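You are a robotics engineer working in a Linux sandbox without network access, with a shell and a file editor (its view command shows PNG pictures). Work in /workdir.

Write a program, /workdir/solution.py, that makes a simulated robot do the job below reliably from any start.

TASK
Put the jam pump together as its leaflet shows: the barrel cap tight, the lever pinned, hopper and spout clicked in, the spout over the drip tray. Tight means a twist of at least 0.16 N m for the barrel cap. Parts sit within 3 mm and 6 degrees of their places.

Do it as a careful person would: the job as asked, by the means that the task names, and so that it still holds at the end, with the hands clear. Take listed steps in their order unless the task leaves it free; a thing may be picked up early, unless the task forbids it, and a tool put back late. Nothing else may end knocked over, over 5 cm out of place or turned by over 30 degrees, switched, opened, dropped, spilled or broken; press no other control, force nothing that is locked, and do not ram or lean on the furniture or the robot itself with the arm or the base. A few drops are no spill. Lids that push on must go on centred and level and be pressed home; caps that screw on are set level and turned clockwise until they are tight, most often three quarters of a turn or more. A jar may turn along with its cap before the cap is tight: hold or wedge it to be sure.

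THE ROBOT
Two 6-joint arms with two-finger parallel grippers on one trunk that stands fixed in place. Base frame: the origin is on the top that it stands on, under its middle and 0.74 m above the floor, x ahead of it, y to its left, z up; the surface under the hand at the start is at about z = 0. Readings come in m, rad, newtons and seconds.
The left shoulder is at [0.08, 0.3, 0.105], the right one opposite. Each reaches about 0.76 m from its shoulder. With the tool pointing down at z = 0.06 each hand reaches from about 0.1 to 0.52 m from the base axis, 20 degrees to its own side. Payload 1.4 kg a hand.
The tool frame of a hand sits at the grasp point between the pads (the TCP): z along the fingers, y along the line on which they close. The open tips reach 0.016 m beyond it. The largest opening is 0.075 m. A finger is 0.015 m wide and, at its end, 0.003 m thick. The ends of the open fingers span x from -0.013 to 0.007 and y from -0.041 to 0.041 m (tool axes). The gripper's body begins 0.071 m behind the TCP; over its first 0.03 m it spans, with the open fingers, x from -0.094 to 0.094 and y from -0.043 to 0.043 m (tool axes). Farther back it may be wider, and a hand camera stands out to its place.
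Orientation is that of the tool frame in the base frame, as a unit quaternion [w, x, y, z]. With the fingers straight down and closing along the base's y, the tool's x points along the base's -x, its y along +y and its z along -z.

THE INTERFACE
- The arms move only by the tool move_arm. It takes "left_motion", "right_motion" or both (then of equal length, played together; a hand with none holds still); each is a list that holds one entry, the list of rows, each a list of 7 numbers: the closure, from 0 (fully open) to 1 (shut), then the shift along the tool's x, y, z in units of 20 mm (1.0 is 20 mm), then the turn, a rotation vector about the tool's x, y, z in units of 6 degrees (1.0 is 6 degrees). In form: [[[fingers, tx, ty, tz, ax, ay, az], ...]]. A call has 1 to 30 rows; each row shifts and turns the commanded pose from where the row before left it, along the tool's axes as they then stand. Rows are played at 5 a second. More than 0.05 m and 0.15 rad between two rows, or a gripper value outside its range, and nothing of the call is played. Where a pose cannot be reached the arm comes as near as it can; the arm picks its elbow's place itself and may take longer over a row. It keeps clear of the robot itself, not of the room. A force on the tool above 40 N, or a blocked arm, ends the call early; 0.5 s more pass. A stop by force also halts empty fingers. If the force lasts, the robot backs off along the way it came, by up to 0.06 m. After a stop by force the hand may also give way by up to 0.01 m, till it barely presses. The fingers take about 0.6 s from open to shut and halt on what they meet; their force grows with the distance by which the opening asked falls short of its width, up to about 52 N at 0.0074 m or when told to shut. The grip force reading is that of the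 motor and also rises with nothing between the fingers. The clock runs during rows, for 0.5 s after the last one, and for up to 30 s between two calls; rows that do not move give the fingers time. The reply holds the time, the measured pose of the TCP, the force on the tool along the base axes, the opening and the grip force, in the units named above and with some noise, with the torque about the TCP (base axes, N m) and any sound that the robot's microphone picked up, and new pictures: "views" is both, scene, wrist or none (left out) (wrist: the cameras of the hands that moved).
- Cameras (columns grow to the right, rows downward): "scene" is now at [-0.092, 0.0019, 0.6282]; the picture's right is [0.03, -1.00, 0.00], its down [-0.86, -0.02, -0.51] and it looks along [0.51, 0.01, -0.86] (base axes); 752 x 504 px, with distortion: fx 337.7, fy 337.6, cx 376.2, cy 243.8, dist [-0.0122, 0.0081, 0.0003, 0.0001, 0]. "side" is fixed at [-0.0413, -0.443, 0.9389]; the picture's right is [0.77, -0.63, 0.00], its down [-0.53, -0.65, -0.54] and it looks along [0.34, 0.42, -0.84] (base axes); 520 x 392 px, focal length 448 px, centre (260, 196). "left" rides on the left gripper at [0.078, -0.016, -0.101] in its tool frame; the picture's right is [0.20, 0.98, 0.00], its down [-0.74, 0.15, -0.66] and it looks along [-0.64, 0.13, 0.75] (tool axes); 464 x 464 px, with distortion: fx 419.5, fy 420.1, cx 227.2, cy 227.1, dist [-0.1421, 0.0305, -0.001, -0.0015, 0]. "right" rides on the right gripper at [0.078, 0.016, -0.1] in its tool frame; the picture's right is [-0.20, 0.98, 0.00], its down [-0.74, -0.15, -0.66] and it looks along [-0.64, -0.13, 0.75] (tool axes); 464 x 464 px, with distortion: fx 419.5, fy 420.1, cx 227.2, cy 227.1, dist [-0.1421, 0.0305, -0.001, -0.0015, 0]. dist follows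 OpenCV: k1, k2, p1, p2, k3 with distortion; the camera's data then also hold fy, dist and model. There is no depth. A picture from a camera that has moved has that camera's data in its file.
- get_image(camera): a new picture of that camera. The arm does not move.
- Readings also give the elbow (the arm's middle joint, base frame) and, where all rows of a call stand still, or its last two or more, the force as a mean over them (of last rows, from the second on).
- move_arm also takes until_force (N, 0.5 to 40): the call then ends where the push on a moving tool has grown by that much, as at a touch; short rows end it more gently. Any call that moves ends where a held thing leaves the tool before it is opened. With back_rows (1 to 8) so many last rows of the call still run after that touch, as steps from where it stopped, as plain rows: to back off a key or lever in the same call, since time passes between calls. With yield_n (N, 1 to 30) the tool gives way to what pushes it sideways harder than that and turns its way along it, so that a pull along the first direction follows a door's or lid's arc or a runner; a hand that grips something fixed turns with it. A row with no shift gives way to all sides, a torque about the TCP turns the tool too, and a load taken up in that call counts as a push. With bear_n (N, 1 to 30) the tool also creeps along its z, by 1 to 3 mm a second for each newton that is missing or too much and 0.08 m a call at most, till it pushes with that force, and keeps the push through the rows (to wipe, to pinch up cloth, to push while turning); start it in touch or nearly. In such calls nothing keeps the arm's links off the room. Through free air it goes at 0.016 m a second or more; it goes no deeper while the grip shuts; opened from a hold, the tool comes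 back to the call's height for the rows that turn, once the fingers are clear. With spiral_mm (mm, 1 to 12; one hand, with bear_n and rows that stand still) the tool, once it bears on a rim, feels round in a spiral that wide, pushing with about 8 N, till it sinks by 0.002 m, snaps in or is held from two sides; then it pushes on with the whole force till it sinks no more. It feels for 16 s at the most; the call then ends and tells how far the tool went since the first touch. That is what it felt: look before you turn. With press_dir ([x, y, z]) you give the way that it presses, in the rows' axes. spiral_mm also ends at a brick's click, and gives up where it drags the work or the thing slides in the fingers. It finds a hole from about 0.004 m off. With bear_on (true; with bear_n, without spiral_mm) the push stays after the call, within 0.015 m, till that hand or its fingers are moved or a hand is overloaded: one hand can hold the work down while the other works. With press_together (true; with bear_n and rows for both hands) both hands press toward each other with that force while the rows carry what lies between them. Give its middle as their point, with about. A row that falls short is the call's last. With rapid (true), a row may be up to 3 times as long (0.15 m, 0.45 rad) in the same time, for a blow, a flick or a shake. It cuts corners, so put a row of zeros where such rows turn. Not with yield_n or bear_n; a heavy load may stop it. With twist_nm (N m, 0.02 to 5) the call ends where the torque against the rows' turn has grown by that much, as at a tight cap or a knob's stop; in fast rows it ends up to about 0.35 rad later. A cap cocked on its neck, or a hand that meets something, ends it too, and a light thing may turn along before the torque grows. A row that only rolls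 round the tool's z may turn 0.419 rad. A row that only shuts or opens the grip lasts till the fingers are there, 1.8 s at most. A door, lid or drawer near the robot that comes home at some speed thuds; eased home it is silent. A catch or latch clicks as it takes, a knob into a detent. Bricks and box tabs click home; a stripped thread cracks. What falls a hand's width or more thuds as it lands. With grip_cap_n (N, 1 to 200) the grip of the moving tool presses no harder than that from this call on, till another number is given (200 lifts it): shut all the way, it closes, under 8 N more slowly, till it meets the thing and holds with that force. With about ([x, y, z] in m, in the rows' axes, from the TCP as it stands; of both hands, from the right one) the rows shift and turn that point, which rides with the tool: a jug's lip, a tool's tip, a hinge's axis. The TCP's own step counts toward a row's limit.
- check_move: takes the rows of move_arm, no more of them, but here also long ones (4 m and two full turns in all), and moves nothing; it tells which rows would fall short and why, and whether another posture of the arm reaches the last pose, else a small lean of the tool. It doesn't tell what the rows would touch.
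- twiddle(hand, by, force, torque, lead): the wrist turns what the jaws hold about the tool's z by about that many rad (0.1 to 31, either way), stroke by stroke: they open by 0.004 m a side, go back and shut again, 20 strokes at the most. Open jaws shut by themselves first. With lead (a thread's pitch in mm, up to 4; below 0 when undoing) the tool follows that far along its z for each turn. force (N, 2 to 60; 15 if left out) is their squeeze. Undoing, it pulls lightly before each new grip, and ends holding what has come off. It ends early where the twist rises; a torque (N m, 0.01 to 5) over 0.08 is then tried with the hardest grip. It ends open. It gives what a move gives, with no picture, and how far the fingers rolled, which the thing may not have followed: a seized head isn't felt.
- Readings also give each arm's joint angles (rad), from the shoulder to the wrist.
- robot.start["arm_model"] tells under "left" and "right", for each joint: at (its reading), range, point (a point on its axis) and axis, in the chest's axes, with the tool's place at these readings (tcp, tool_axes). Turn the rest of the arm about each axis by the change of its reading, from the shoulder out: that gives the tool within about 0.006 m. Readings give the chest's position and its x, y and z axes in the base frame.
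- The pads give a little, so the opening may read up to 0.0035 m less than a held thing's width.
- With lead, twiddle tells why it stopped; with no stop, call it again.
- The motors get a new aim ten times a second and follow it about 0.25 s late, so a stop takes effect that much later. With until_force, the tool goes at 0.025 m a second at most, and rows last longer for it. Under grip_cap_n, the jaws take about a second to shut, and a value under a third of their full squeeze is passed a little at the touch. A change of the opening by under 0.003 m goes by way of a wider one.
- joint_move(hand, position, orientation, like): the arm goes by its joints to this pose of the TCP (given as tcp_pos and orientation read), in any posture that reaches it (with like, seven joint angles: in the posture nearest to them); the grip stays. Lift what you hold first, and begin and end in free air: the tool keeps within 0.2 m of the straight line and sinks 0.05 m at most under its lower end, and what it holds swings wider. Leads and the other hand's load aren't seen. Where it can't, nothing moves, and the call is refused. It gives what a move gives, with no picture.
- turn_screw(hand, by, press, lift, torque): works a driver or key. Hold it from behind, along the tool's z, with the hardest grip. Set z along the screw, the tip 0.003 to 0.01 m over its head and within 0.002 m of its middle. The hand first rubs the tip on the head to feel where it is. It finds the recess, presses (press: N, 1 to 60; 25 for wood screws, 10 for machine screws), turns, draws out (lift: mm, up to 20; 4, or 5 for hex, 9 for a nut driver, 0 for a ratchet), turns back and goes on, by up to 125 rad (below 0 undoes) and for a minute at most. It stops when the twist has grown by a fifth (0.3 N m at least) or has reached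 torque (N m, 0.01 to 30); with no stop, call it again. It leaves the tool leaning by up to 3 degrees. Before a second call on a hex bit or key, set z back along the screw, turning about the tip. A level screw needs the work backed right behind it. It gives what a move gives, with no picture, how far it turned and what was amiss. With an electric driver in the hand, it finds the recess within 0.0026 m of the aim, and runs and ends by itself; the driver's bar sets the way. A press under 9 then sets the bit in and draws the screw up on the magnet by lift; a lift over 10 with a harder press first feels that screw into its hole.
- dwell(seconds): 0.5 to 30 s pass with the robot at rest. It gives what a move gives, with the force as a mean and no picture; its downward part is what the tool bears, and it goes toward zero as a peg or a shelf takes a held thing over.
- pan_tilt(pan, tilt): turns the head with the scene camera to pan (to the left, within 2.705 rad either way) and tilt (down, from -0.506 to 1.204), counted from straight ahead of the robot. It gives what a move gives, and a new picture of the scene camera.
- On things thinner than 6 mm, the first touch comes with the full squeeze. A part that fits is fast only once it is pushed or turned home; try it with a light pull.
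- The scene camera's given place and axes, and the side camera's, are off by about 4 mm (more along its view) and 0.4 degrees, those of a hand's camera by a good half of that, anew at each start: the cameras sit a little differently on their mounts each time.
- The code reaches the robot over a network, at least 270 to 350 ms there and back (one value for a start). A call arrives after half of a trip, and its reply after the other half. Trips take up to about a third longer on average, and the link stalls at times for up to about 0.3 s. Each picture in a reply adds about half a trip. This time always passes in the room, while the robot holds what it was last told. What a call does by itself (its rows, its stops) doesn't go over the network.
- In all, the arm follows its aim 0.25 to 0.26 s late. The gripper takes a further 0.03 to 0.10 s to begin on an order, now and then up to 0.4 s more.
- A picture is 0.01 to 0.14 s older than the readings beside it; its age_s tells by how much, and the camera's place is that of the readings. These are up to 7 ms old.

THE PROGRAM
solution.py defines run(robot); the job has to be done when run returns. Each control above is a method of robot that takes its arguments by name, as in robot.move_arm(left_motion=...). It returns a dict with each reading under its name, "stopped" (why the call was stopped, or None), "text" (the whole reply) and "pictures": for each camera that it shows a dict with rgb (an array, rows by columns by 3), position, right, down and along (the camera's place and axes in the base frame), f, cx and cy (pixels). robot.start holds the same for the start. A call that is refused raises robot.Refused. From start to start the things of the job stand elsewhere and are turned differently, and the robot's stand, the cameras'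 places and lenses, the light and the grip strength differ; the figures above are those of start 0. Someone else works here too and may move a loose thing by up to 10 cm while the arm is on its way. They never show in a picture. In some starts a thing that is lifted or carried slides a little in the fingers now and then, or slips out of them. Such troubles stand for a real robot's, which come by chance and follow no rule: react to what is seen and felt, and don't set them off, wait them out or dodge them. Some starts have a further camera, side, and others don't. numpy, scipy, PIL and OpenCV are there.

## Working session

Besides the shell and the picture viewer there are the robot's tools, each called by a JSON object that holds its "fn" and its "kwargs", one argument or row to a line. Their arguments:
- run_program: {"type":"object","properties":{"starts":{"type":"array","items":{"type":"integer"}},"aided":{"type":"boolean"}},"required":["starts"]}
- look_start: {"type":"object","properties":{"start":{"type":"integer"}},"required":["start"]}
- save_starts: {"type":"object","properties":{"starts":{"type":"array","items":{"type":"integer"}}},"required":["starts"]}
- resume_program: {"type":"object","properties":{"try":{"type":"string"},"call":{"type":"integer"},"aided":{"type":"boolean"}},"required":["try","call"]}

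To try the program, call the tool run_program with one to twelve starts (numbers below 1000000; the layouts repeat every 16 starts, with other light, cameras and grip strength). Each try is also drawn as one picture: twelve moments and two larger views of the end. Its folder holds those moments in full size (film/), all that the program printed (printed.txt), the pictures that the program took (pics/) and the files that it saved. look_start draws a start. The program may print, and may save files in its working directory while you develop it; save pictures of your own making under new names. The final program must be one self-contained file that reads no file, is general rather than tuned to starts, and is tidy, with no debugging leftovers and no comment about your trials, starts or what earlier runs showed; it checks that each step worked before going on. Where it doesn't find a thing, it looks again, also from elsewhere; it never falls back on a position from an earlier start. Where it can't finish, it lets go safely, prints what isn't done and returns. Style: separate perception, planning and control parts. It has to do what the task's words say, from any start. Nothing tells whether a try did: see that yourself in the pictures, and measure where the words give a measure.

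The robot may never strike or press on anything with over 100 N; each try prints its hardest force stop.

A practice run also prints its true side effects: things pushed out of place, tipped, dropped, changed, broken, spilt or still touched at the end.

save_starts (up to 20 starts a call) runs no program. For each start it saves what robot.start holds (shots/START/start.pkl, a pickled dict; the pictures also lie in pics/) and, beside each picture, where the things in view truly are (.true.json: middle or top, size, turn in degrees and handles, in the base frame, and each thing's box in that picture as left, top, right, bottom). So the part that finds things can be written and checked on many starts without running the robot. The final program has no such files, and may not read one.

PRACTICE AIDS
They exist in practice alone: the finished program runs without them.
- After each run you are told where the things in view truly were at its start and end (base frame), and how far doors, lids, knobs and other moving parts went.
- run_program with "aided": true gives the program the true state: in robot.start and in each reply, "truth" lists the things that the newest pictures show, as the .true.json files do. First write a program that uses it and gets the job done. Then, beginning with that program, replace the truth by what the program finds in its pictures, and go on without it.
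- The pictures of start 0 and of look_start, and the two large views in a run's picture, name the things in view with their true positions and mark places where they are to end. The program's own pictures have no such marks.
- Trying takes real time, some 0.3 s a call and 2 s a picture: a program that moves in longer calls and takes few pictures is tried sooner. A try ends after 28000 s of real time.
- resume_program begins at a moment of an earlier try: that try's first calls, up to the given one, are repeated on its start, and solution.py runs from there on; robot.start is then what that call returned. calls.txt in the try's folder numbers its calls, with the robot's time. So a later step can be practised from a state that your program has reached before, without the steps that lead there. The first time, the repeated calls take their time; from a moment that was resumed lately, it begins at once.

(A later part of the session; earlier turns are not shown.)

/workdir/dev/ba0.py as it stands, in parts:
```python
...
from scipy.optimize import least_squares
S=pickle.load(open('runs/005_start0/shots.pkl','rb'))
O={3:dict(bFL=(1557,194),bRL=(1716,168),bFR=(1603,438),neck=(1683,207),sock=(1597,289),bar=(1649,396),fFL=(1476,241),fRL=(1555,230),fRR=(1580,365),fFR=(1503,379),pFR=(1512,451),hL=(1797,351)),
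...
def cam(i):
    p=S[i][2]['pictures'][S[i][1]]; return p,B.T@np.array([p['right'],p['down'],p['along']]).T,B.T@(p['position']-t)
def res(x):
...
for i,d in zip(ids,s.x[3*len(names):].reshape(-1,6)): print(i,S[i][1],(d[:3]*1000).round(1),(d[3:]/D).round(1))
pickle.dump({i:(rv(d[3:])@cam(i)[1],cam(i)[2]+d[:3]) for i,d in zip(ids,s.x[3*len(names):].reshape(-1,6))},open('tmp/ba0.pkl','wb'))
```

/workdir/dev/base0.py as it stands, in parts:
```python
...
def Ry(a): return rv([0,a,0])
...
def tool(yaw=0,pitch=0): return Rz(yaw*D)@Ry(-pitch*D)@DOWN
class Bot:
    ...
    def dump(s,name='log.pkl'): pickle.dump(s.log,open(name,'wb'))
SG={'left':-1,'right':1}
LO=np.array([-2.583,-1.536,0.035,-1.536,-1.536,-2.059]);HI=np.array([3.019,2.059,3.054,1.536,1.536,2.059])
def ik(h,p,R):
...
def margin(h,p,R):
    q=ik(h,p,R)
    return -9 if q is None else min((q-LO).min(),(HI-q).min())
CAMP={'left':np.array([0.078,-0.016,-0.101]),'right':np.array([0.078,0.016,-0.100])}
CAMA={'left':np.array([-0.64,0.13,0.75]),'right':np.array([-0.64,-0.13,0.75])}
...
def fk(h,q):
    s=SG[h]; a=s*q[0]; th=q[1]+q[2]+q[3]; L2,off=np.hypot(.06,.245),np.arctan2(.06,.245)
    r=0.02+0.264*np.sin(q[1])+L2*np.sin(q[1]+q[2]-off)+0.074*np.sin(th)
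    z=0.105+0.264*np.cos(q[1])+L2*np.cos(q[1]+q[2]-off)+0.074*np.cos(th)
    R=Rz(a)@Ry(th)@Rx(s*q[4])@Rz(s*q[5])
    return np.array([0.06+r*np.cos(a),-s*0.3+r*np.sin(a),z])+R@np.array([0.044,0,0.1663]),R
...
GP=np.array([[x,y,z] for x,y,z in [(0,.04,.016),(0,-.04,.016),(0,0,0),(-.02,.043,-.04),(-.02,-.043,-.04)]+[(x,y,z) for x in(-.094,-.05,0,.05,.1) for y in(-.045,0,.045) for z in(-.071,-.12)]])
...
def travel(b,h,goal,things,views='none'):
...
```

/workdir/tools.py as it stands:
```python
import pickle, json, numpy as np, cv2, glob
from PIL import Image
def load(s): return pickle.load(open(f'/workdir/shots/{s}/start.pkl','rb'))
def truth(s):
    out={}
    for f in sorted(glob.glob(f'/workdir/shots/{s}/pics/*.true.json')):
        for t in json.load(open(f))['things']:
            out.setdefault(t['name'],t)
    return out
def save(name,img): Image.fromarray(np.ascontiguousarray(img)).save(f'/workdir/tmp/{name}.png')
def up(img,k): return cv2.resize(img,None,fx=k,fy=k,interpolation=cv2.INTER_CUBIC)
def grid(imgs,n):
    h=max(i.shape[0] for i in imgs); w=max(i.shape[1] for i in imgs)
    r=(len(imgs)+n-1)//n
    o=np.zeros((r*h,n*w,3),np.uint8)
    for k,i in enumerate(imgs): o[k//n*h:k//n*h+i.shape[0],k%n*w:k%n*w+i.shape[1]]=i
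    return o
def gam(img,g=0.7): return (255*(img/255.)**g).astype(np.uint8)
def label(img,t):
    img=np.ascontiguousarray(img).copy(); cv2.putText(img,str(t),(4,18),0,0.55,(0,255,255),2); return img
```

View /workdir/tmp/a.png

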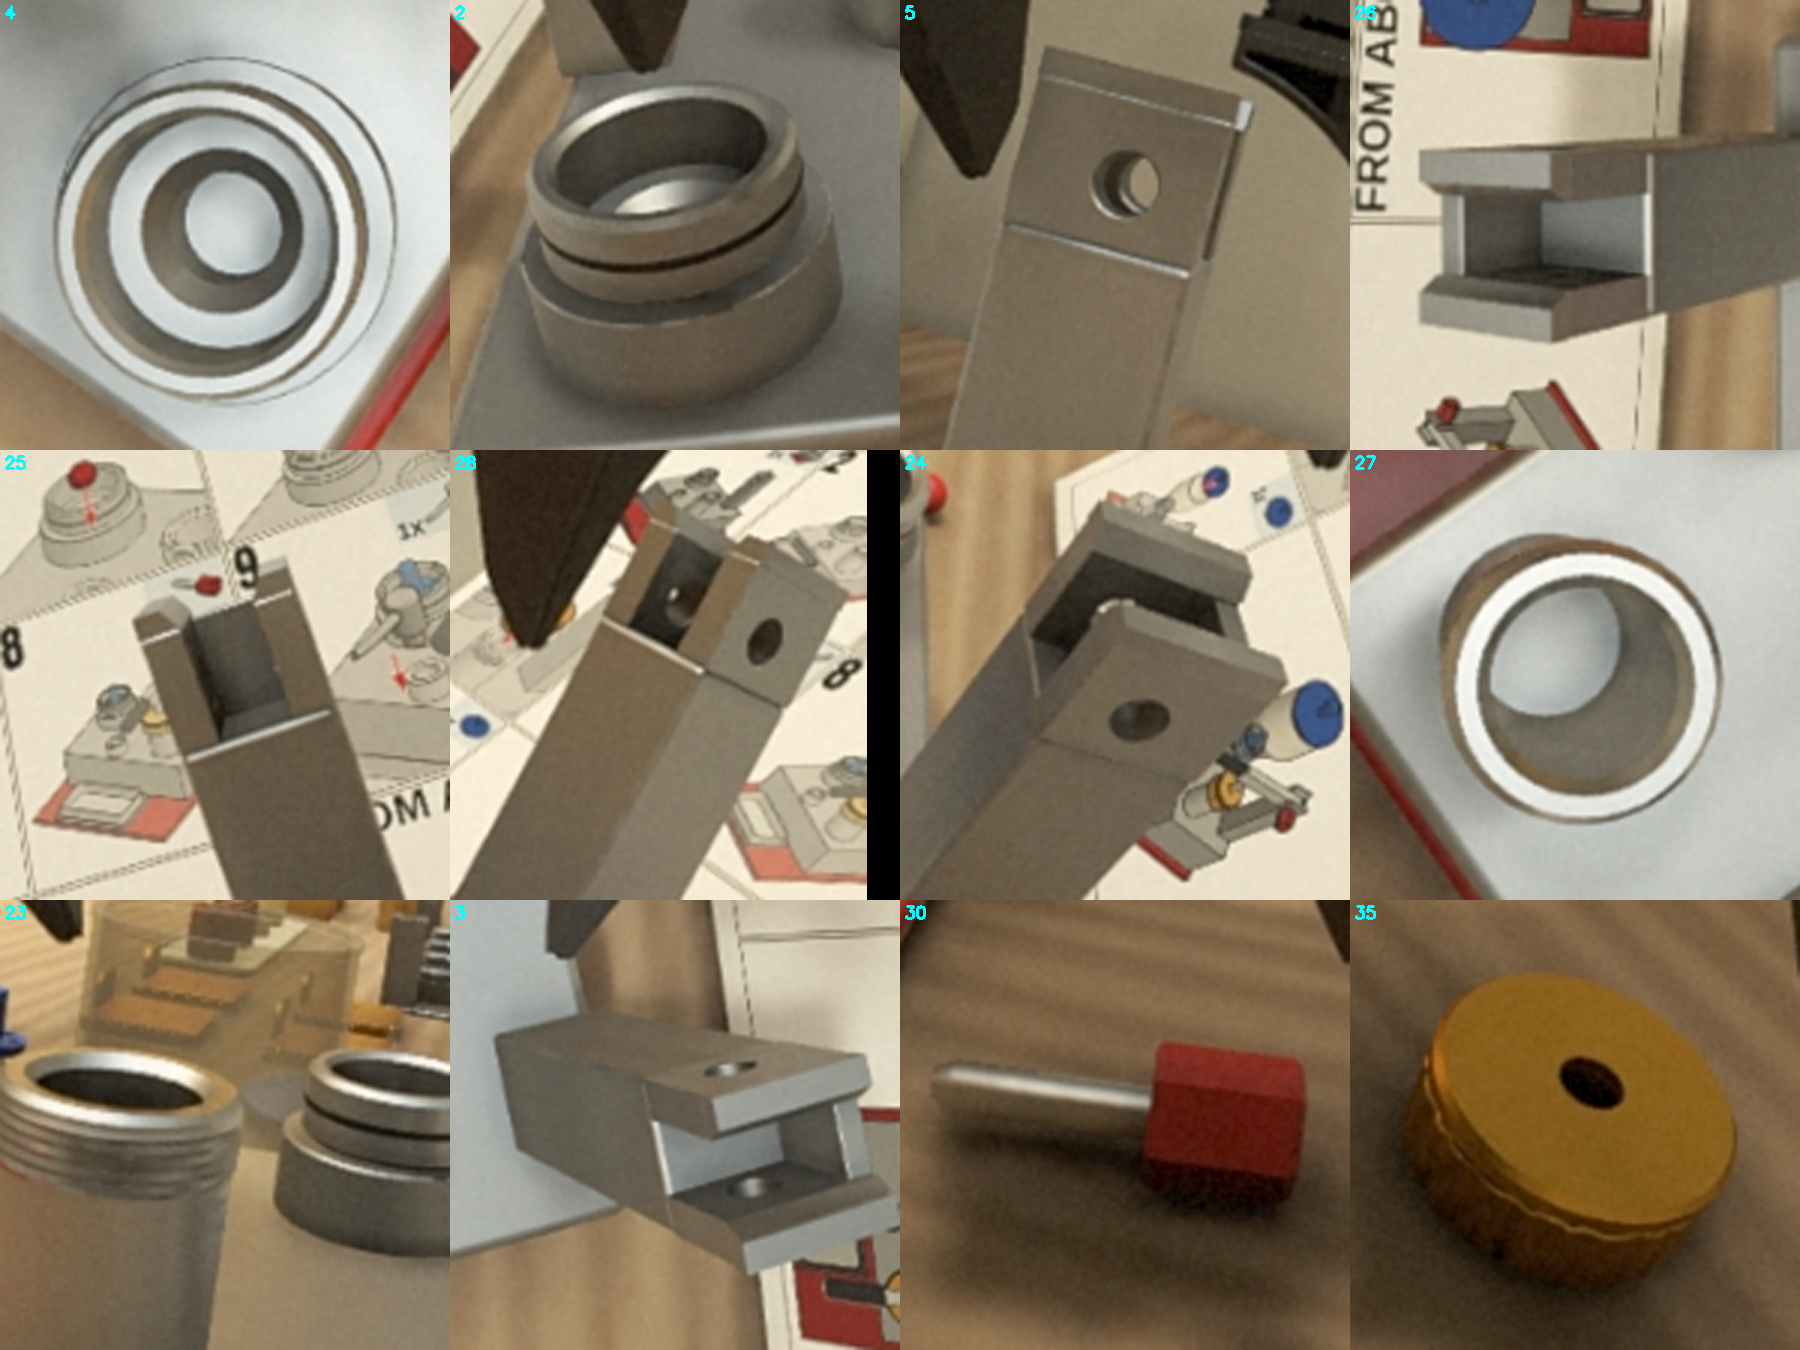

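```bash
cd /workdir; mkdir -p src; cat > src/10_geometry.py <<'E'
# ======================================================================================
# Geometry: rigid transforms and the arms' kinematics
# ======================================================================================

MM = 1e-3
DEG = math.pi / 180
EX, EY, EZ = np.eye(3)
HANDS = ("left", "right")
SIDE = {"left": -1.0, "right": 1.0}
OTHER = {"left": "right", "right": "left"}


def unit(v):
    return np.asarray(v, float) / np.linalg.norm(v)


def wrap(angle):
    return (angle + math.pi) % (2 * math.pi) - math.pi


def skew(v):
    return np.array([[0, -v[2], v[1]], [v[2], 0, -v[0]], [-v[1], v[0], 0.0]])


def rot(vector):
    return cv2.Rodrigues(np.asarray(vector, float))[0]


def rotvec(matrix):
    return Rotation.from_matrix(matrix[:3, :3]).as_rotvec()


def rot_between(a, b):
    """The smallest rotation that takes direction a to direction b."""
    axis = np.cross(a, b)
    return rot(axis / (np.linalg.norm(axis) + 1e-12) * math.atan2(np.linalg.norm(axis), np.dot(a, b)))


def pose(position=(0, 0, 0), rotation=None):
    out = np.eye(4)
    out[:3, 3] = position
    if rotation is not None:
        out[:3, :3] = rotation
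    return out


def flat_pose(x, y, yaw, z=0.0):
    return pose((x, y, z), rot(EZ * yaw))


def turn(axis, angle):
    return pose(rotation=rot(np.asarray(axis, float) * angle))


def inv(frame):
    return pose(-frame[:3, :3].T @ frame[:3, 3], frame[:3, :3].T)


def apply(frame, points):
    return np.asarray(points, float) @ frame[:3, :3].T + frame[:3, 3]


def yaw_of(frame):
    return math.atan2(frame[1, 0], frame[0, 0])


def tilt_of(frame):
    return math.acos(np.clip(frame[2, 2], -1, 1))


def exp6(delta):
    return pose(delta[:3], rot(delta[3:]))


def log6(frame):
    return np.r_[frame[:3, 3], rotvec(frame)]


def adjoint(frame):
    """Carries a small motion from the frame's own axes to those that the frame is given in."""
    out = np.zeros((6, 6))
    out[:3, :3] = out[3:, 3:] = frame[:3, :3]
    out[:3, 3:] = skew(frame[:3, 3]) @ frame[:3, :3]
    return out


def spread(shift, angle):
    """Covariance of a pose from its standard deviations in mm and degrees."""
    return np.diag(np.r_[np.ones(3) * shift * MM, np.ones(3) * angle * DEG] ** 2)


def blend(a, b, share):
    return pose(a[:3, 3] + share * (b[:3, 3] - a[:3, 3]), a[:3, :3] @ rot(share * rotvec(inv(a) @ b)))


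def gap(a, b):
    """Distance and angle between two poses."""
    return np.linalg.norm(a[:3, 3] - b[:3, 3]), np.linalg.norm(rotvec(inv(a) @ b))


def shifted(frame, offset):
    return pose(frame[:3, 3] + offset, frame[:3, :3])


UPPER_ARM, FOREARM, FOREARM_BEND, WRIST_LINK = 0.264, math.hypot(0.06, 0.245), math.atan2(0.06, 0.245), 0.074
WRIST_TO_TCP = np.array([0.044, 0.0, 0.1663])
JOINT_LOW = np.array([-2.583, -1.536, 0.035, -1.536, -1.536, -2.059])
JOINT_HIGH = np.array([3.019, 2.059, 3.054, 1.536, 1.536, 2.059])


def arm_root(hand):
    return np.array([0.06, -0.3 * SIDE[hand], 0.0])


def _axis_rotations(axis, angles):
    i, j = (axis + 1) % 3, (axis + 2) % 3
    out = np.zeros(np.shape(angles) + (3, 3))
    out[..., axis, axis] = 1
    out[..., i, i] = out[..., j, j] = np.cos(angles)
    out[..., j, i] = np.sin(angles)
    out[..., i, j] = -out[..., j, i]
    return out


def link_frames(hand, q):
    """Frames (..., 7, 4, 4) at the six joints and at the TCP, for joint angles (..., 6)."""
    q, s = np.asarray(q, float), SIDE[hand]
    chain = ((arm_root(hand), 2, s * q[..., 0]), ((0.02, 0, 0.105), 1, q[..., 1]), ((0, 0, UPPER_ARM), 1, q[..., 2]),
             ((-0.06, 0, 0.245), 1, q[..., 3]), ((0, 0, WRIST_LINK), 0, s * q[..., 4]), ((0, 0, 0), 2, s * q[..., 5]),
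             (WRIST_TO_TCP, 2, 0 * q[..., 5]))
    out = np.zeros(q.shape[:-1] + (7, 4, 4))
    out[..., 3, 3] = 1
    rotation, position = np.eye(3), np.zeros(3)
    for k, (offset, axis, angle) in enumerate(chain):
        position = position + rotation @ np.asarray(offset, float)
        rotation = rotation @ _axis_rotations(axis, angle)
        out[..., k, :3, :3], out[..., k, :3, 3] = rotation, position
    return out


def forward(hand, q):
    return link_frames(hand, q)[..., 6, :, :]


def inverse(hand, tool):
    """Joint angles (..., 6) for tool poses (..., 4, 4); NaN where the arm is too short."""
    s, rotation = SIDE[hand], tool[..., :3, :3]
    wrist = tool[..., :3, 3] - rotation @ WRIST_TO_TCP - arm_root(hand)
    swing = np.arctan2(wrist[..., 1], wrist[..., 0])
    m = _axis_rotations(2, -swing) @ rotation
    pitch = (np.arctan2(m[..., 0, 2], m[..., 2, 2]) + 0.5) % (2 * math.pi) - 0.5
    out = np.hypot(wrist[..., 0], wrist[..., 1]) - 0.02 - WRIST_LINK * np.sin(pitch)
    up = wrist[..., 2] - 0.105 - WRIST_LINK * np.cos(pitch)
    cosine = (out ** 2 + up ** 2 - UPPER_ARM ** 2 - FOREARM ** 2) / (2 * UPPER_ARM * FOREARM)
    bend = np.where(np.abs(cosine) <= 1, np.arccos(np.clip(cosine, -1, 1)), np.nan)
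    lean = np.arctan2(out, up) - np.arctan2(FOREARM * np.sin(bend), UPPER_ARM + FOREARM * np.cos(bend))
    elbow = bend + FOREARM_BEND
    return np.stack([s * swing, lean, elbow, pitch - lean - elbow, s * np.arcsin(np.clip(-m[..., 1, 2], -1, 1)),
                     s * np.arctan2(m[..., 1, 0], m[..., 1, 1])], -1)


def joint_margin(q):
    """How far the joints are from their ends, in rad; a nearly straight elbow counts as an end."""
    room = np.minimum(q - JOINT_LOW, JOINT_HIGH - q)
    room[..., 2] = np.minimum(room[..., 2], 0.5 * (q[..., 2] - FOREARM_BEND - 0.15))
    return np.nan_to_num(room.min(-1), nan=-1.0)


E
cat > src/00_header.py <<'E'
"""Assembles the jam pump as its leaflet shows."""
import itertools
import math

import cv2
import numpy as np
from scipy import ndimage
from scipy.optimize import least_squares
from scipy.spatial.transform import Rotation

E
cat > src/20_shapes.py <<'E'
# ======================================================================================
# Shapes: edges that a camera can see and solids that hide them (written in mm)
# ======================================================================================

class Shape:
    """A rigid thing as sampled edges, round outlines, and boxes and cylinders that block the view."""

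    def __init__(self, spacing=2.0):
        self.spacing = spacing
        self.points, self.tangents = np.zeros((0, 3)), np.zeros((0, 3))
        self.limbs, self.spheres, self.solids = [], [], []

    def _edge(self, points, tangents):
        self.points = np.r_[self.points, np.asarray(points) * MM]
        self.tangents = np.r_[self.tangents, tangents]

    def _count(self, length):
        return max(2, int(length / self.spacing + 0.37))

    def line(self, a, b, trim=0.0):
        a, b = np.array(a, float), np.array(b, float)
        along = unit(b - a)
        a, b = a + trim * along, b - trim * along
        n = self._count(np.linalg.norm(b - a))
        self._edge(a + np.outer((np.arange(n) + 0.5) / n, b - a), np.tile(along, (n, 1)))

    def rectangle(self, x0, x1, y0, y1, z, trim=0.0):
        corners = [(x0, y0, z), (x1, y0, z), (x1, y1, z), (x0, y1, z)]
        for k in range(4):
            self.line(corners[k - 1], corners[k], trim)

    def circle(self, centre, radius, axis=EZ, arc=(0.0, 2 * math.pi)):
        n = max(4, self._count(radius * (arc[1] - arc[0])))
        angle = arc[0] + (np.arange(n) + 0.5) / n * (arc[1] - arc[0])
        frame = rot_between(EZ, axis)
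        outward = np.c_[np.cos(angle), np.sin(angle), 0 * angle] @ frame.T
        self._edge(np.asarray(centre) + radius * outward, np.cross(axis, outward))

    def limb(self, a, b, radius_a, radius_b=None):
        """The outline of a cylinder or cone from a to b."""
        a, b = np.array(a, float), np.array(b, float)
        radius_b = radius_a if radius_b is None else radius_b
        self.limbs.append((a * MM, b * MM, radius_a * MM, radius_b * MM, self._count(np.linalg.norm(b - a))))

    def sphere(self, centre, radius):
        self.spheres.append((np.array(centre) * MM, radius * MM))

    def box(self, x0, x1, y0, y1, z0, z1):
        low, high = np.array([x0, y0, z0]) * MM, np.array([x1, y1, z1]) * MM
        self.solids.append((False, pose((low + high) / 2), (high - low) / 2))

    def cylinder(self, a, b, radius):
        a, b = np.array(a, float) * MM, np.array(b, float) * MM
        half = np.array([radius * MM, radius * MM, np.linalg.norm(b - a) / 2])
        self.solids.append((True, pose((a + b) / 2, rot_between(EZ, unit(b - a))), half))

    def drum(self, x, y, radius, z0, z1, rims=()):
        """An upright cylinder with its outline, and circles given as (radius, height)."""
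        self.cylinder((x, y, z0), (x, y, z1), radius)
        self.limb((x, y, z0), (x, y, z1), radius)
        for r, z in rims:
            self.circle((x, y, z), r)

    def edges_from(self, eye):
        """Edge points and their tangents, with the outlines as they are seen from eye."""
        points, tangents = [self.points], [self.tangents]
        for a, b, ra, rb, n in self.limbs:
            length = np.linalg.norm(b - a)
            axis, sight = (b - a) / length, eye - a
            across = sight - axis * (sight @ axis)
            reach = np.linalg.norm(across) + 1e-9
            cosine = (ra + (rb - ra) / length * (sight @ axis)) / reach
            if abs(cosine) >= 1:
                continue
            for sign in (-1, 1):
                outward = (cosine * across + sign * math.sqrt(1 - cosine ** 2) * np.cross(axis, across)) / reach
                start, end = a + ra * outward, b + rb * outward
                points.append(start + np.outer((np.arange(n) + 0.5) / n, end - start))
                tangents.append(np.tile(unit(end - start), (n, 1)))
        for centre, radius in self.spheres:
            sight = unit(eye - centre)
            angle = np.arange(32) * math.pi / 16
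            outward = np.c_[np.cos(angle), np.sin(angle), 0 * angle] @ rot_between(EZ, sight).T
            lean = radius / np.linalg.norm(eye - centre)
            points.append(centre + radius * (math.sqrt(1 - lean ** 2) * outward + lean * sight))
            tangents.append(np.cross(sight, outward))
        return np.concatenate(points), np.concatenate(tangents)

    def hides(self, points, eye, grow):
        """Which points have one of the solids, grown by that much, between them and the eye."""
        hidden = np.zeros(len(points), bool)
        for is_round, frame, half in self.solids:
            start = (points - frame[:3, 3]) @ frame[:3, :3]
            ray = (eye - points) @ frame[:3, :3]
            ray = np.where(np.abs(ray) < 1e-9, 1e-9, ray)
            half = np.maximum(half + grow, 0.1 * MM)
            first, second = (-half - start) / ray, (half - start) / ray
            enter, leave = np.minimum(first, second).max(1), np.maximum(first, second).min(1)
            if is_round:
                a = (ray[:, :2] ** 2).sum(1)
                b = (ray[:, :2] * start[:, :2]).sum(1)
                root = np.sqrt(np.maximum(b * b - a * ((start[:, :2] ** 2).sum(1) - half[0] ** 2), 0))
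                enter, leave = np.maximum(enter, (-b - root) / a), np.minimum(leave, (-b + root) / a)
            hidden |= np.maximum(enter, 0) < np.minimum(leave, 1)
        return hidden


E
cat > src/30_edges.py <<'E'
# ======================================================================================
# Perception, part 1: pictures, and fitting shapes to their edges
# ======================================================================================

class Picture:
    """One picture with its lens and the camera's place as the robot reads it."""

    def __init__(self, data):
        self.rgb = np.asarray(data["rgb"])[..., :3]
        self.height, self.width = self.rgb.shape[:2]
        self.focal = np.array([data["f"], data.get("fy", data["f"])])
        self.centre = np.array([data["cx"], data["cy"]])
        self.dist = np.array(data.get("dist", np.zeros(5)), float)
        axes = np.array([data["right"], data["down"], data["along"]]).T
        self.frame = pose(data["position"], Rotation.from_matrix(axes).as_matrix())
        self.blocked = np.zeros(self.rgb.shape[:2], bool)
        self.tone = cv2.GaussianBlur(np.log(self.rgb.astype(np.float32) + 22), (0, 0), 0.7)
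        self._edge_maps = None

    def project(self, points):
        """Pixels of points that are given in the camera's axes."""
        depth = np.maximum(points[..., 2], 1e-3)
        x, y = np.clip(points[..., 0] / depth, -1.5, 1.5), np.clip(points[..., 1] / depth, -1.5, 1.5)
        k1, k2, p1, p2, _ = self.dist
        r2 = x * x + y * y
        gain = 1 + r2 * (k1 + k2 * r2)
        return np.stack([x * gain + 2 * p1 * x * y + p2 * (r2 + 2 * x * x),
                         y * gain + p1 * (r2 + 2 * y * y) + 2 * p2 * x * y], -1) * self.focal + self.centre

    def rays(self, pixels):
        """Directions, in the camera's axes, of pixels."""
        matrix = np.array([[self.focal[0], 0, self.centre[0]], [0, self.focal[1], self.centre[1]], [0, 0, 1]])
        flat = cv2.undistortPoints(np.asarray(pixels, float).reshape(-1, 1, 2), matrix, self.dist)[:, 0]
        return np.c_[flat, np.ones(len(flat))]

    def shows(self, pixels, border=3):
        """Which pixels lie in the picture and are not covered by the hand."""
        size = np.array([self.width, self.height])
        inside = ((pixels >= border) & (pixels <= size - 1 - border)).all(-1)
        index = np.clip(np.rint(pixels).astype(int), 0, size - 1)
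        return inside & ~self.blocked[index[..., 1], index[..., 0]]

    def edge_maps(self):
        """Edge strength, from 0 to 1, across each of eight directions."""
        if self._edge_maps is None:
            gx = cv2.Sobel(self.tone, cv2.CV_32F, 1, 0, scale=0.125)
            gy = cv2.Sobel(self.tone, cv2.CV_32F, 0, 1, scale=0.125)
            xx, yy, xy = (gx * gx).mean(2), (gy * gy).mean(2), (gx * gy).mean(2)
            size = strength(np.sqrt(xx + yy)) * ~self.blocked
            maps = []
            for angle in np.arange(8) * math.pi / 8:
                c, s = math.cos(angle), math.sin(angle)
                share = (c * c * xx + 2 * c * s * xy + s * s * yy) / (xx + yy + 1e-9)
                maps.append((size * share ** 3).astype(np.float32))
            self._edge_maps = np.array(maps)
        return self._edge_maps


def strength(gradient):
    return gradient ** 2 / (gradient ** 2 + 0.022 ** 2)


def seen_edges(picture, shape, placed, others=()):
    """The shape's visible edge points, with their pixels and normals, when it is placed so in the camera's axes."""
    back = inv(placed)
    points, tangents = shape.edges_from(back[:3, 3])
    local = apply(placed, points)
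    pixels = picture.project(local)
    ahead = picture.project(apply(placed, points + 1e-4 * tangents)) - pixels
    length = np.linalg.norm(ahead, axis=1)
    keep = picture.shows(pixels) & (local[:, 2] > 0.02) & (length * local[:, 2] > 0.2e-4 * picture.focal[0])
    keep[keep] = ~shape.hides(points[keep], back[:3, 3], -0.5 * MM)
    for other, other_placed, grow in others:
        other_back = inv(other_placed)
        keep[keep] = ~other.hides(apply(other_back, local[keep]), other_back[:3, 3], grow)
    normals = np.c_[-ahead[keep, 1], ahead[keep, 0]] / length[keep, None]
    return points[keep], pixels[keep], normals, keep


def nearest_edges(picture, pixels, normals, sigma):
    """For each pixel the offset along its normal to the likeliest edge, and that edge's weight."""
    steps = np.arange(-math.ceil(5 * sigma) - 3, math.ceil(5 * sigma) + 4) * 0.5
    profile = 0
    for slide in (-1.2, 0.0, 1.2):
        base = pixels + slide * np.c_[normals[:, 1], -normals[:, 0]]
        grid = (base[:, None] + steps[None, :, None] * normals[:, None]).astype(np.float32)
        profile = profile + cv2.remap(picture.tone, grid, None, cv2.INTER_LINEAR, borderMode=cv2.BORDER_REPLICATE)
    slope = np.sqrt(((profile[:, 3:] - profile[:, :-3]) ** 2).mean(2)) / 4.5
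    steps = steps[:-3] + 0.75
    before, here, after = slope[:, :-2], slope[:, 1:-1], slope[:, 2:]
    offset = steps[1:-1] + 0.25 * (before - after) / np.minimum(before - 2 * here + after, -1e-9)
    weight = np.where((here >= before) & (here > after), strength(here) * np.exp(-0.5 * (offset / sigma) ** 2), 0)
    best = weight.argmax(1)
    rows = np.arange(len(pixels))
    found = weight[rows, best] > 0
    return np.where(found, offset[rows, best], 0), weight[rows, best]


def edge_jacobian(picture, placed, points, normals):
    """How far each edge pixel moves along its normal for a small motion of the shape in its own axes."""
    local = apply(placed, points)
    pixels = picture.project(local)
    slope = np.stack([((picture.project(local + 1e-5 * axis) - pixels) * normals).sum(1) for axis in np.eye(3)], 1)
    slope = slope @ placed[:3, :3] / 1e-5
    return np.c_[slope, np.cross(points, slope)]


class Fit:
    """A shape's pose in the camera's axes, what the picture tells about it, and how well the edges agree."""

    def __init__(self, placed, information, support, count):
        self.placed, self.information, self.support, self.count = placed, information, support, count


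def refine(picture, shape, start, expected, covariance, others=(), sigmas=(3, 3, 2, 2, 1.4, 1.0, 1.0)):
    """Pulls the shape onto the edges near start, held back by a prior on its pose."""
    placed, prior = start, np.linalg.inv(covariance)
    information, support, count = np.zeros((6, 6)), 0.0, 0
    for sigma in sigmas:
        points, pixels, normals, _ = seen_edges(picture, shape, placed, others)
        count = len(points)
        if count < 8:
            return Fit(placed, np.zeros((6, 6)), 0.0, count)
        offset, weight = nearest_edges(picture, pixels, normals, sigma)
        jacobian = edge_jacobian(picture, placed, points, normals)
        weighted = jacobian.T * weight / (1.0 + count / 150)
        information = weighted @ jacobian
        step = np.linalg.solve(information + prior, weighted @ offset + prior @ log6(inv(placed) @ expected))
        placed, support = placed @ exp6(step), weight.mean()
    return Fit(placed, information, support, count)


def best_shifts(picture, shape, placed, reach, others=(), count=3):
    """The best (score, pose) when the shape's outline is slid over the picture by up to reach pixels."""
    points, pixels, normals, _ = seen_edges(picture, shape, placed, others)
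    if len(points) < 8:
        return []
    pick = np.linspace(0, len(points) - 1, min(len(points), 500)).astype(int)
    maps = np.pad(picture.edge_maps(), ((0, 0), (reach, reach), (reach, reach)))
    bins = np.rint(np.arctan2(normals[pick, 1], normals[pick, 0]) * 8 / math.pi).astype(int) % 8
    score = np.zeros((2 * reach + 1, 2 * reach + 1), np.float32)
    for b, (x, y) in zip(bins, np.rint(pixels[pick]).astype(int)):
        score += maps[b, y:y + 2 * reach + 1, x:x + 2 * reach + 1]
    score = cv2.GaussianBlur(score / len(pick), (0, 0), 1.0)
    rows, columns = np.nonzero(score == ndimage.maximum_filter(score, 7))
    middle = apply(placed, points.mean(0))
    pixel, out = picture.project(middle), []
    for k in np.argsort(-score[rows, columns])[:count]:
        ray = picture.rays(pixel + (columns[k] - reach, rows[k] - reach))[0]
        out.append((float(score[rows[k], columns[k]]), shifted(placed, ray * middle[2] - middle)))
    return out


E
cat > build.sh <<'E'
#!/bin/bash
cd /workdir; cat src/[0-9]*.py > lib.py
E
chmod +x build.sh; ./build.sh
cat >> tools.py <<'E'
def draw(pic,items,k=2,g=0.7,flip=True):
    "items: (shape, placed, others, colour)"
    import lib
    im=up(gam(pic.rgb,g),k)
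    for shape,placed,others,col in items:
        _,px,_,_=lib.seen_edges(pic,shape,placed,others)
        for p in px: cv2.circle(im,tuple(np.rint(((p+.5)*k-.5)*8).astype(int)),6,col,-1,cv2.LINE_AA,3)
    return im[::-1,::-1] if flip else im
E
cat > dev/fitbase.py <<'E'
import sys; sys.path.insert(0,'/workdir')
from tools import *
from lib import *
S=pickle.load(open('runs/005_start0/shots.pkl','rb'))
P0=dict(pz=7,prear=98,bx0=-23,bx1=94,by=87,bz=55.5,fx0=-94,fx1=-32,fy0=-39,fy1=67,fw=2.5,fz=13.5,
 nx=55.5,ny=53.2,nz=91,nr=21.5,nri=19,nro=23,nz2=89,nR=26,nzs=73,noz=81,
 ax=8,ay=-53.2,az=107,ar=17.5,ari=15,aro=19.5,aR=19,az2=105,
 sx=-8.4,sy=14,sz=73,sr=12,sri=8.5,sR=12,
 ox0=71,ox1=96,oy0=-65,oy1=-41,oz=135,ot=164,oc=6,ot2=161,hx=83,hz=147,hr=4.2)
def base(p):
    g=type('P',(),p); s=Shape(2.5)
    s.rectangle(-98,g.prear,-98,98,g.pz,4); s.box(-98,g.prear,-98,98,0,g.pz)
    s.rectangle(g.bx0,g.bx1,-g.by,g.by,g.bz,5); s.box(g.bx0,g.bx1,-g.by,g.by,g.pz,g.bz)
    s.rectangle(g.fx0,g.fx1,g.fy0,g.fy1,g.fz,1); s.rectangle(g.fx0+g.fw,g.fx1-g.fw,g.fy0+g.fw,g.fy1-g.fw,g.fz,1)
    s.spacing=2
    s.drum(g.nx,g.ny,g.nR,g.bz,g.nzs,[(g.nR,g.nzs),(g.nR,g.bz)]); s.drum(g.nx,g.ny,g.nro,g.nzs,g.nz2,[(g.nr,g.nz),(g.nri,g.nz)])
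    s.drum(g.ax,g.ay,g.aR,g.bz,g.az2,[(g.ar,g.az),(g.ari,g.az),(g.aR,g.bz)])
    s.drum(g.sx,g.sy,g.sR,g.bz,g.sz,[(g.sr,g.sz),(g.sri,g.sz),(g.sR,g.bz)])
    s.box(g.ox0,g.ox1,g.oy0,g.oy1,g.bz,g.oz)
    for y0,y1 in ((g.oy0,g.oy0+g.oc),(g.oy1-g.oc,g.oy1)): s.box(g.ox0,g.ox1,y0,y1,g.oz,g.ot2)
    for x in (g.ox0,g.ox1):
        for y in (g.oy0,g.oy1): s.line((x,y,g.bz),(x,y,g.ot2))
    for y in (g.oy0+g.oc,g.oy1-g.oc): s.line((g.ox0,y,g.oz),(g.ox0,y,g.ot2))
    for y in (g.oy0,g.oy1):
        s.circle((g.hx,y,g.hz),g.hr,EY); s.line((g.ox0,y,g.ot),(g.ox1,y,g.ot))
    s.line((g.ox0,g.oy0,g.oz),(g.ox0,g.oy1,g.oz))
    return s
def dark_mask(pic):
    m=np.median(np.array([S[i][2]['pictures'][pic.hand]['rgb'].max(2) for i in range(39) if S[i][1]==pic.hand]).clip(0,255),0)
    m=np.percentile(np.array([S[i][2]['pictures'][pic.hand]['rgb'][...,0] for i in range(39) if S[i][1]==pic.hand]),75,axis=0)<70
    return ndimage.binary_dilation(ndimage.binary_opening(m,iterations=2),iterations=4)
def getpic(i):
    p=Picture(S[i][2]['pictures'][S[i][1]]); p.hand=S[i][1]; p.blocked=dark_mask(p); return p
def bundle(make,P0,pics,T,sigmas,fixed=(),pri=3.0,posecov=None):
    P=dict(P0); names=[n for n in P if n not in fixed]; n=len(names)
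    for sigma in sigmas:
        sh=make(P); shs=[make({**P,k:P[k]+1e-3}) for k in names]
        N=n+6*len(pics); H=np.zeros((N,N)); b=np.zeros(N); sup=[]
        for j,(pic,t) in enumerate(zip(pics,T)):
            pts,px,nm,keep=seen_edges(pic,sh,t,getattr(pic,'others',())); off,w=nearest_edges(pic,px,nm,sigma); sup.append(w.mean())
            J=np.zeros((len(px),N)); J[:,n+6*j:n+6*j+6]=edge_jacobian(pic,t,pts,nm)
            for k,s2 in enumerate(shs):
                q=s2.edges_from(inv(t)[:3,3])[0]
                if len(q)==len(keep): J[:,k]=((pic.project(apply(t,q[keep]))-px)*nm).sum(1)/1e-3
            H+=J.T*w@J; b+=J.T*w@off
            H[n+6*j:n+6*j+6,n+6*j:n+6*j+6]+=np.linalg.inv(spread(5,2) if posecov is None else posecov)
        H[:n,:n]+=np.eye(n)/pri**2; b[:n]+=[(P0[k]-P[k])/pri**2 for k in names]
        x=np.linalg.solve(H,b)
        for k,d in zip(names,x): P[k]+=d
        T=[t@exp6(x[n+6*j:n+6*j+6]) for j,t in enumerate(T)]
    return P,T,sup
if __name__=='__main__':
    B=flat_pose(.371,.003,5*DEG); C=pickle.load(open('tmp/ba0.pkl','rb'))
    ids=list(C); pics=[getpic(i) for i in ids]; T=[inv(pose(C[i][1],C[i][0])) for i in ids]
    P,T,sup=bundle(base,P0,pics,T,[3,3,3,2,2,2,1.5,1.5,1.5,1,1,1])
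    sh=base(P)
    for i in (4,5,6,21,23,26,27,30):
        pic=getpic(i); t0=inv(pic.frame)@B; cov=adjoint(inv(t0))@spread(10,3)@adjoint(inv(t0)).T
        c=[x for a in (-3,-1.5,0,1.5,3) for dz in (-8,0,8) for x in best_shifts(pic,sh,pose((0,0,dz*MM))@turn(EZ,a*DEG)@t0,45)]
        c.sort(key=lambda x:-x[0]); f=max((refine(pic,sh,x[1],t0,cov,sigmas=(4,4,3,3,3,2,2,1.4,1,1)) for x in c[:5]),key=lambda f:f.support)
        print(i,f.support,f.count); ids.append(i); pics.append(pic); T.append(f.placed)
    P,T,sup=bundle(base,P,pics,T,[2,2,2,1.5,1.5,1.5,1,1,1,1,1])
    print({k:round(float(v),1) for k,v in P.items()}); print(dict(zip(ids,np.round(sup,2).tolist())))
    pickle.dump((P,ids,T),open('tmp/ba1.pkl','wb'))
    sh=base(P); save('a',grid([draw(pics[ids.index(i)],[(sh,T[ids.index(i)],(),(0,255,0))])[200:] for i in (1,3,28,26)],2))
E
time python3 dev/fitbase.py
```

```text
4 0.7306641186057535 799
5 0.6705987703019769 352
6 0.868135658132643 495
21 0.6980452200501828 1071
23 0.6251329340074425 726
26 0.7088821158330605 778
27 0.709083349807952 863
30 0.6949723498693093 622
{'pz': 6.6, 'prear': 97.6, 'bx0': -25.2, 'bx1': 92.6, 'by': 86.1, 'bz': 56.7, 'fx0': -93.9, 'fx1': -31.6, 'fy0': -39.3, 'fy1': 65.4, 'fw': 2.2, 'fz': 13.3, 'nx': 55.2, 'ny': 52.8, 'nz': 89.5, 'nr': 22.8, 'nri': 17.8, 'nro': 23.1, 'nz2': 89.0, 'nR': 27.1, 'nzs': 74.1, 'noz': 81.0, 'ax': 5.7, 'ay': -52.6, 'az': 106.2, 'ar': 18.3, 'ari': 15.5, 'aro': 19.5, 'aR': 19.4, 'az2': 105.0, 'sx': -9.6, 'sy': 14.4, 'sz': 71.9, 'sr': 12.8, 'sri': 8.7, 'sR': 13.0, 'ox0': 69.8, 'ox1': 97.3, 'oy0': -66.0, 'oy1': -38.5, 'oz': 137.6, 'ot': 163.5, 'oc': 7.2, 'ot2': 161.0, 'hx': 81.8, 'hz': 146.7, 'hr': 4.4}
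{3: 0.75, 22: 0.81, 1: 0.77, 0: 0.77, 20: 0.75, 19: 0.76, 2: 0.68, 28: 0.75, 24: 0.75, 4: 0.8, 5: 0.7, 6: 0.89, 21: 0.74, 23: 0.71, 26: 0.71, 27: 0.73, 30: 0.72}
real	0m21.267s
user	0m31.491s
sys	0m0.396s
```

View /workdir/tmp/a.png

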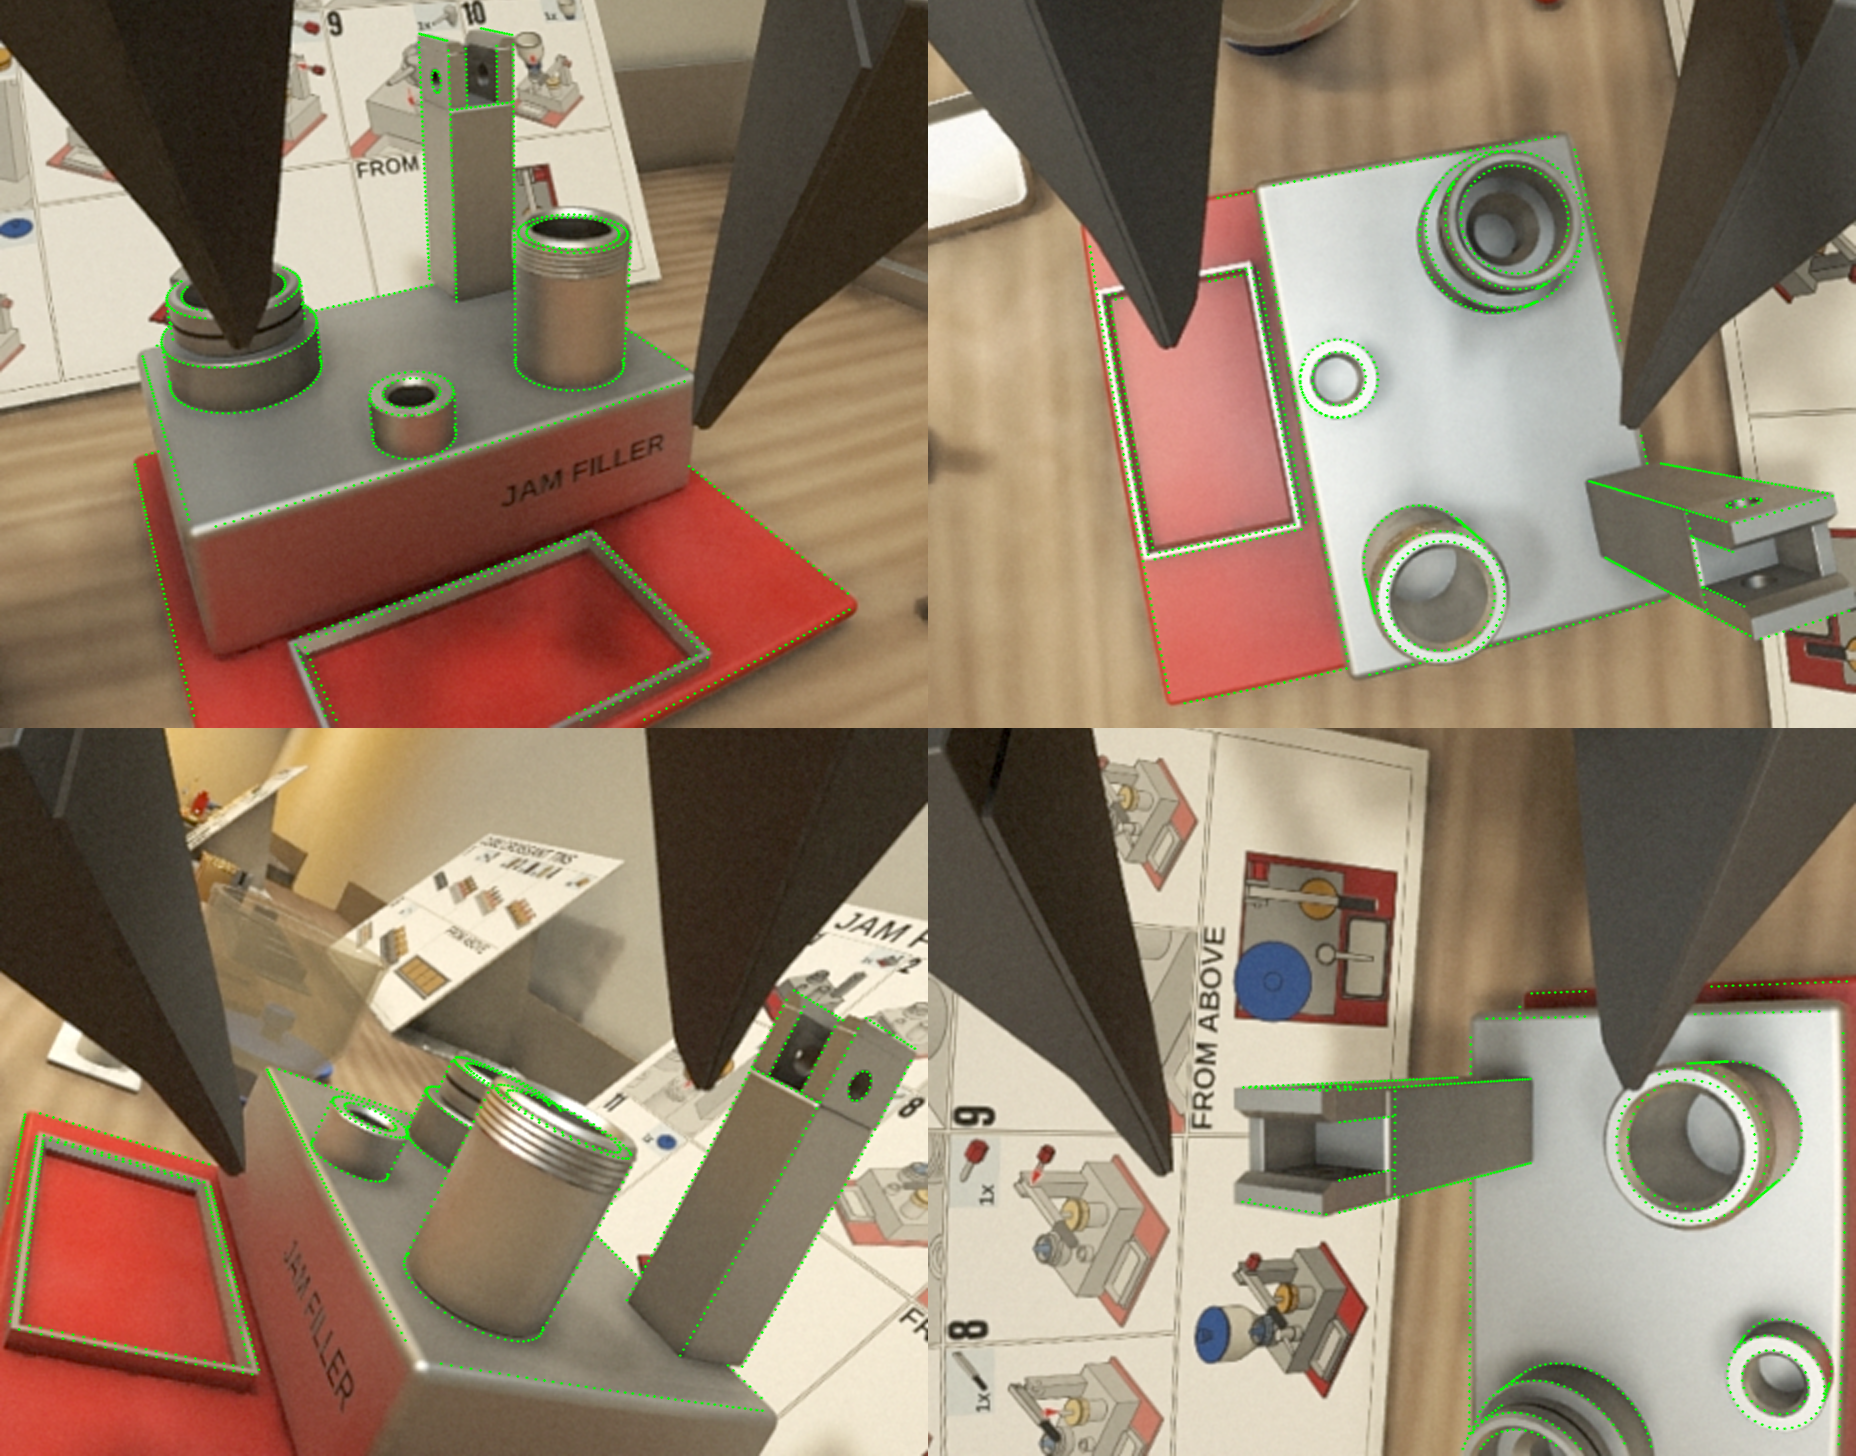

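```bash
cd /workdir
cat dev/base0.py - > solution.py <<'E'
def selfclear(h,p,R):
    q=ik(h,p,R); s=SG[h]; a=s*q[0]; d=np.array([np.cos(a),np.sin(a),0]); o=np.array([0.06,-s*0.3,0])
    sh=o+0.02*d+[0,0,0.105]; el=sh+0.264*(np.sin(q[1])*d+[0,0,np.cos(q[1])])
    A=np.array([sh+(el-sh)*t for t in np.linspace(0,1,8)]+[o+[0,0,0.04]])
    P=p+np.r_[GP,[[0.1,0,-0.13]]]@R.T
    return np.linalg.norm(P[:,None]-A,axis=2).min()-0.06
_clear=clear
def run(robot):
    global clear
    b=Bot(robot); T=robot.start['truth']; N={t['name']:np.array(t['centre']) for t in T}
    c=N['jam pump base']; shots=[]; rng=np.random.default_rng(1)
    chk=[]
    for h in ('left','right'):
        clear=lambda p,R,t: min(_clear(p,R,t),selfclear(h,p,R))
        travel(b,h,(np.array([0.35,-SG[h]*0.33,0.25]),tool(-SG[h]*10,40)),T)
    for h in ('left','right'):
        clear=lambda p,R,t: min(_clear(p,R,t),selfclear(h,p,R))
        L=[]
        while len(L)<30:
            q=LO+(HI-LO)*rng.random(6); q[0]=rng.uniform(-0.3,1.5)
            p,R=fk(h,q)
            if ik(h,p,R) is None or abs(ik(h,p,R)-q).max()>0.01 or margin(h,p,R)<0.1 or R[2,2]>0.1 or abs(p[1])>0.35 or SG[h]*p[1]>0.1: continue
            v=c*[1,1,.7]-(p+R@CAMP[h]); d=np.linalg.norm(v)
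            if not 0.15<d<0.32 or v@R@Ry(10*D)@CAMA[h]/d<0.96 or clear(p,R,T)<0.03: continue
            L.append((q,p,R))
        cur=ik(h,*b.cmd[h])
        while L:
            k=int(np.argmin([abs(x[0]-cur).max() for x in L])); cur,p,R=L.pop(k)
            b.grip[h]=1.0 if len(L)%3 else float(rng.random())
            if travel(b,h,(p,R),T,'wrist'): shots.append(('base',h,b.last))
            if 'out of reach' in b.last['text'] or b.last['stopped']: b.cmd[h]=b.pose(h); print('resync')
        b.grip[h]=0.
        travel(b,h,(np.array([0.35,-SG[h]*0.33,0.25]),tool(-SG[h]*10,40)),T)
    clear=_clear
    travel(b,'left',(np.array([0.30,0.12,0.20]),tool(-90,50)),T)
    for R,g in ((tool(0,0),0),(tool(90,0),0),(tool(90,0),1),(tool(45,0),0.5)):
        b.grip['right']=g
        travel(b,'right',(np.array([0.30,-0.19,0.13]),R),T); robot.dwell(seconds=1)
        shots.append(('grip','left',robot.get_image(camera='left'))); shots.append(('grip','scene',robot.get_image(camera='scene')))
    travel(b,'left',(np.array([0.35,0.33,0.25]),tool(10,40)),T)
    travel(b,'right',(np.array([0.35,-0.3,0.2]),tool(0,30)),T)
    h='right'; n=0
    while n<260:
        q=LO+(HI-LO)*rng.random(6); q[0]=rng.uniform(-1,2.6); p,R=fk(h,q)
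        if ik(h,p,R) is None or abs(ik(h,p,R)-q).max()>0.01 or margin(h,p,R)<0.08 or R[2,2]>0 or not 0<p[2]<0.3: continue
        if not (-0.04<selfclear(h,p,R)<0.03 or (np.hypot(*p[:2])<0.15 and n%3==0)): continue
        save=b.cmd[h]; rows=[]; qa=ik(h,*save)
        for t in np.linspace(0,1,13)[1:]:
            x=fk(h,qa+(q-qa)*t); rows+=b.rows(h,*x,step=9,ang=9); b.cmd[h]=x
        b.cmd[h]=save; n+=1
        try: r=robot.check_move(right_motion=[rows]); chk.append((qa,q,r['text'],b.last['left_joint angles']))
        except robot.Refused as e: print(e)
    pickle.dump(shots,open('shots.pkl','wb')); pickle.dump(chk,open('chk.pkl','wb'))
    print(r)
E
```

```text
(no output)
```

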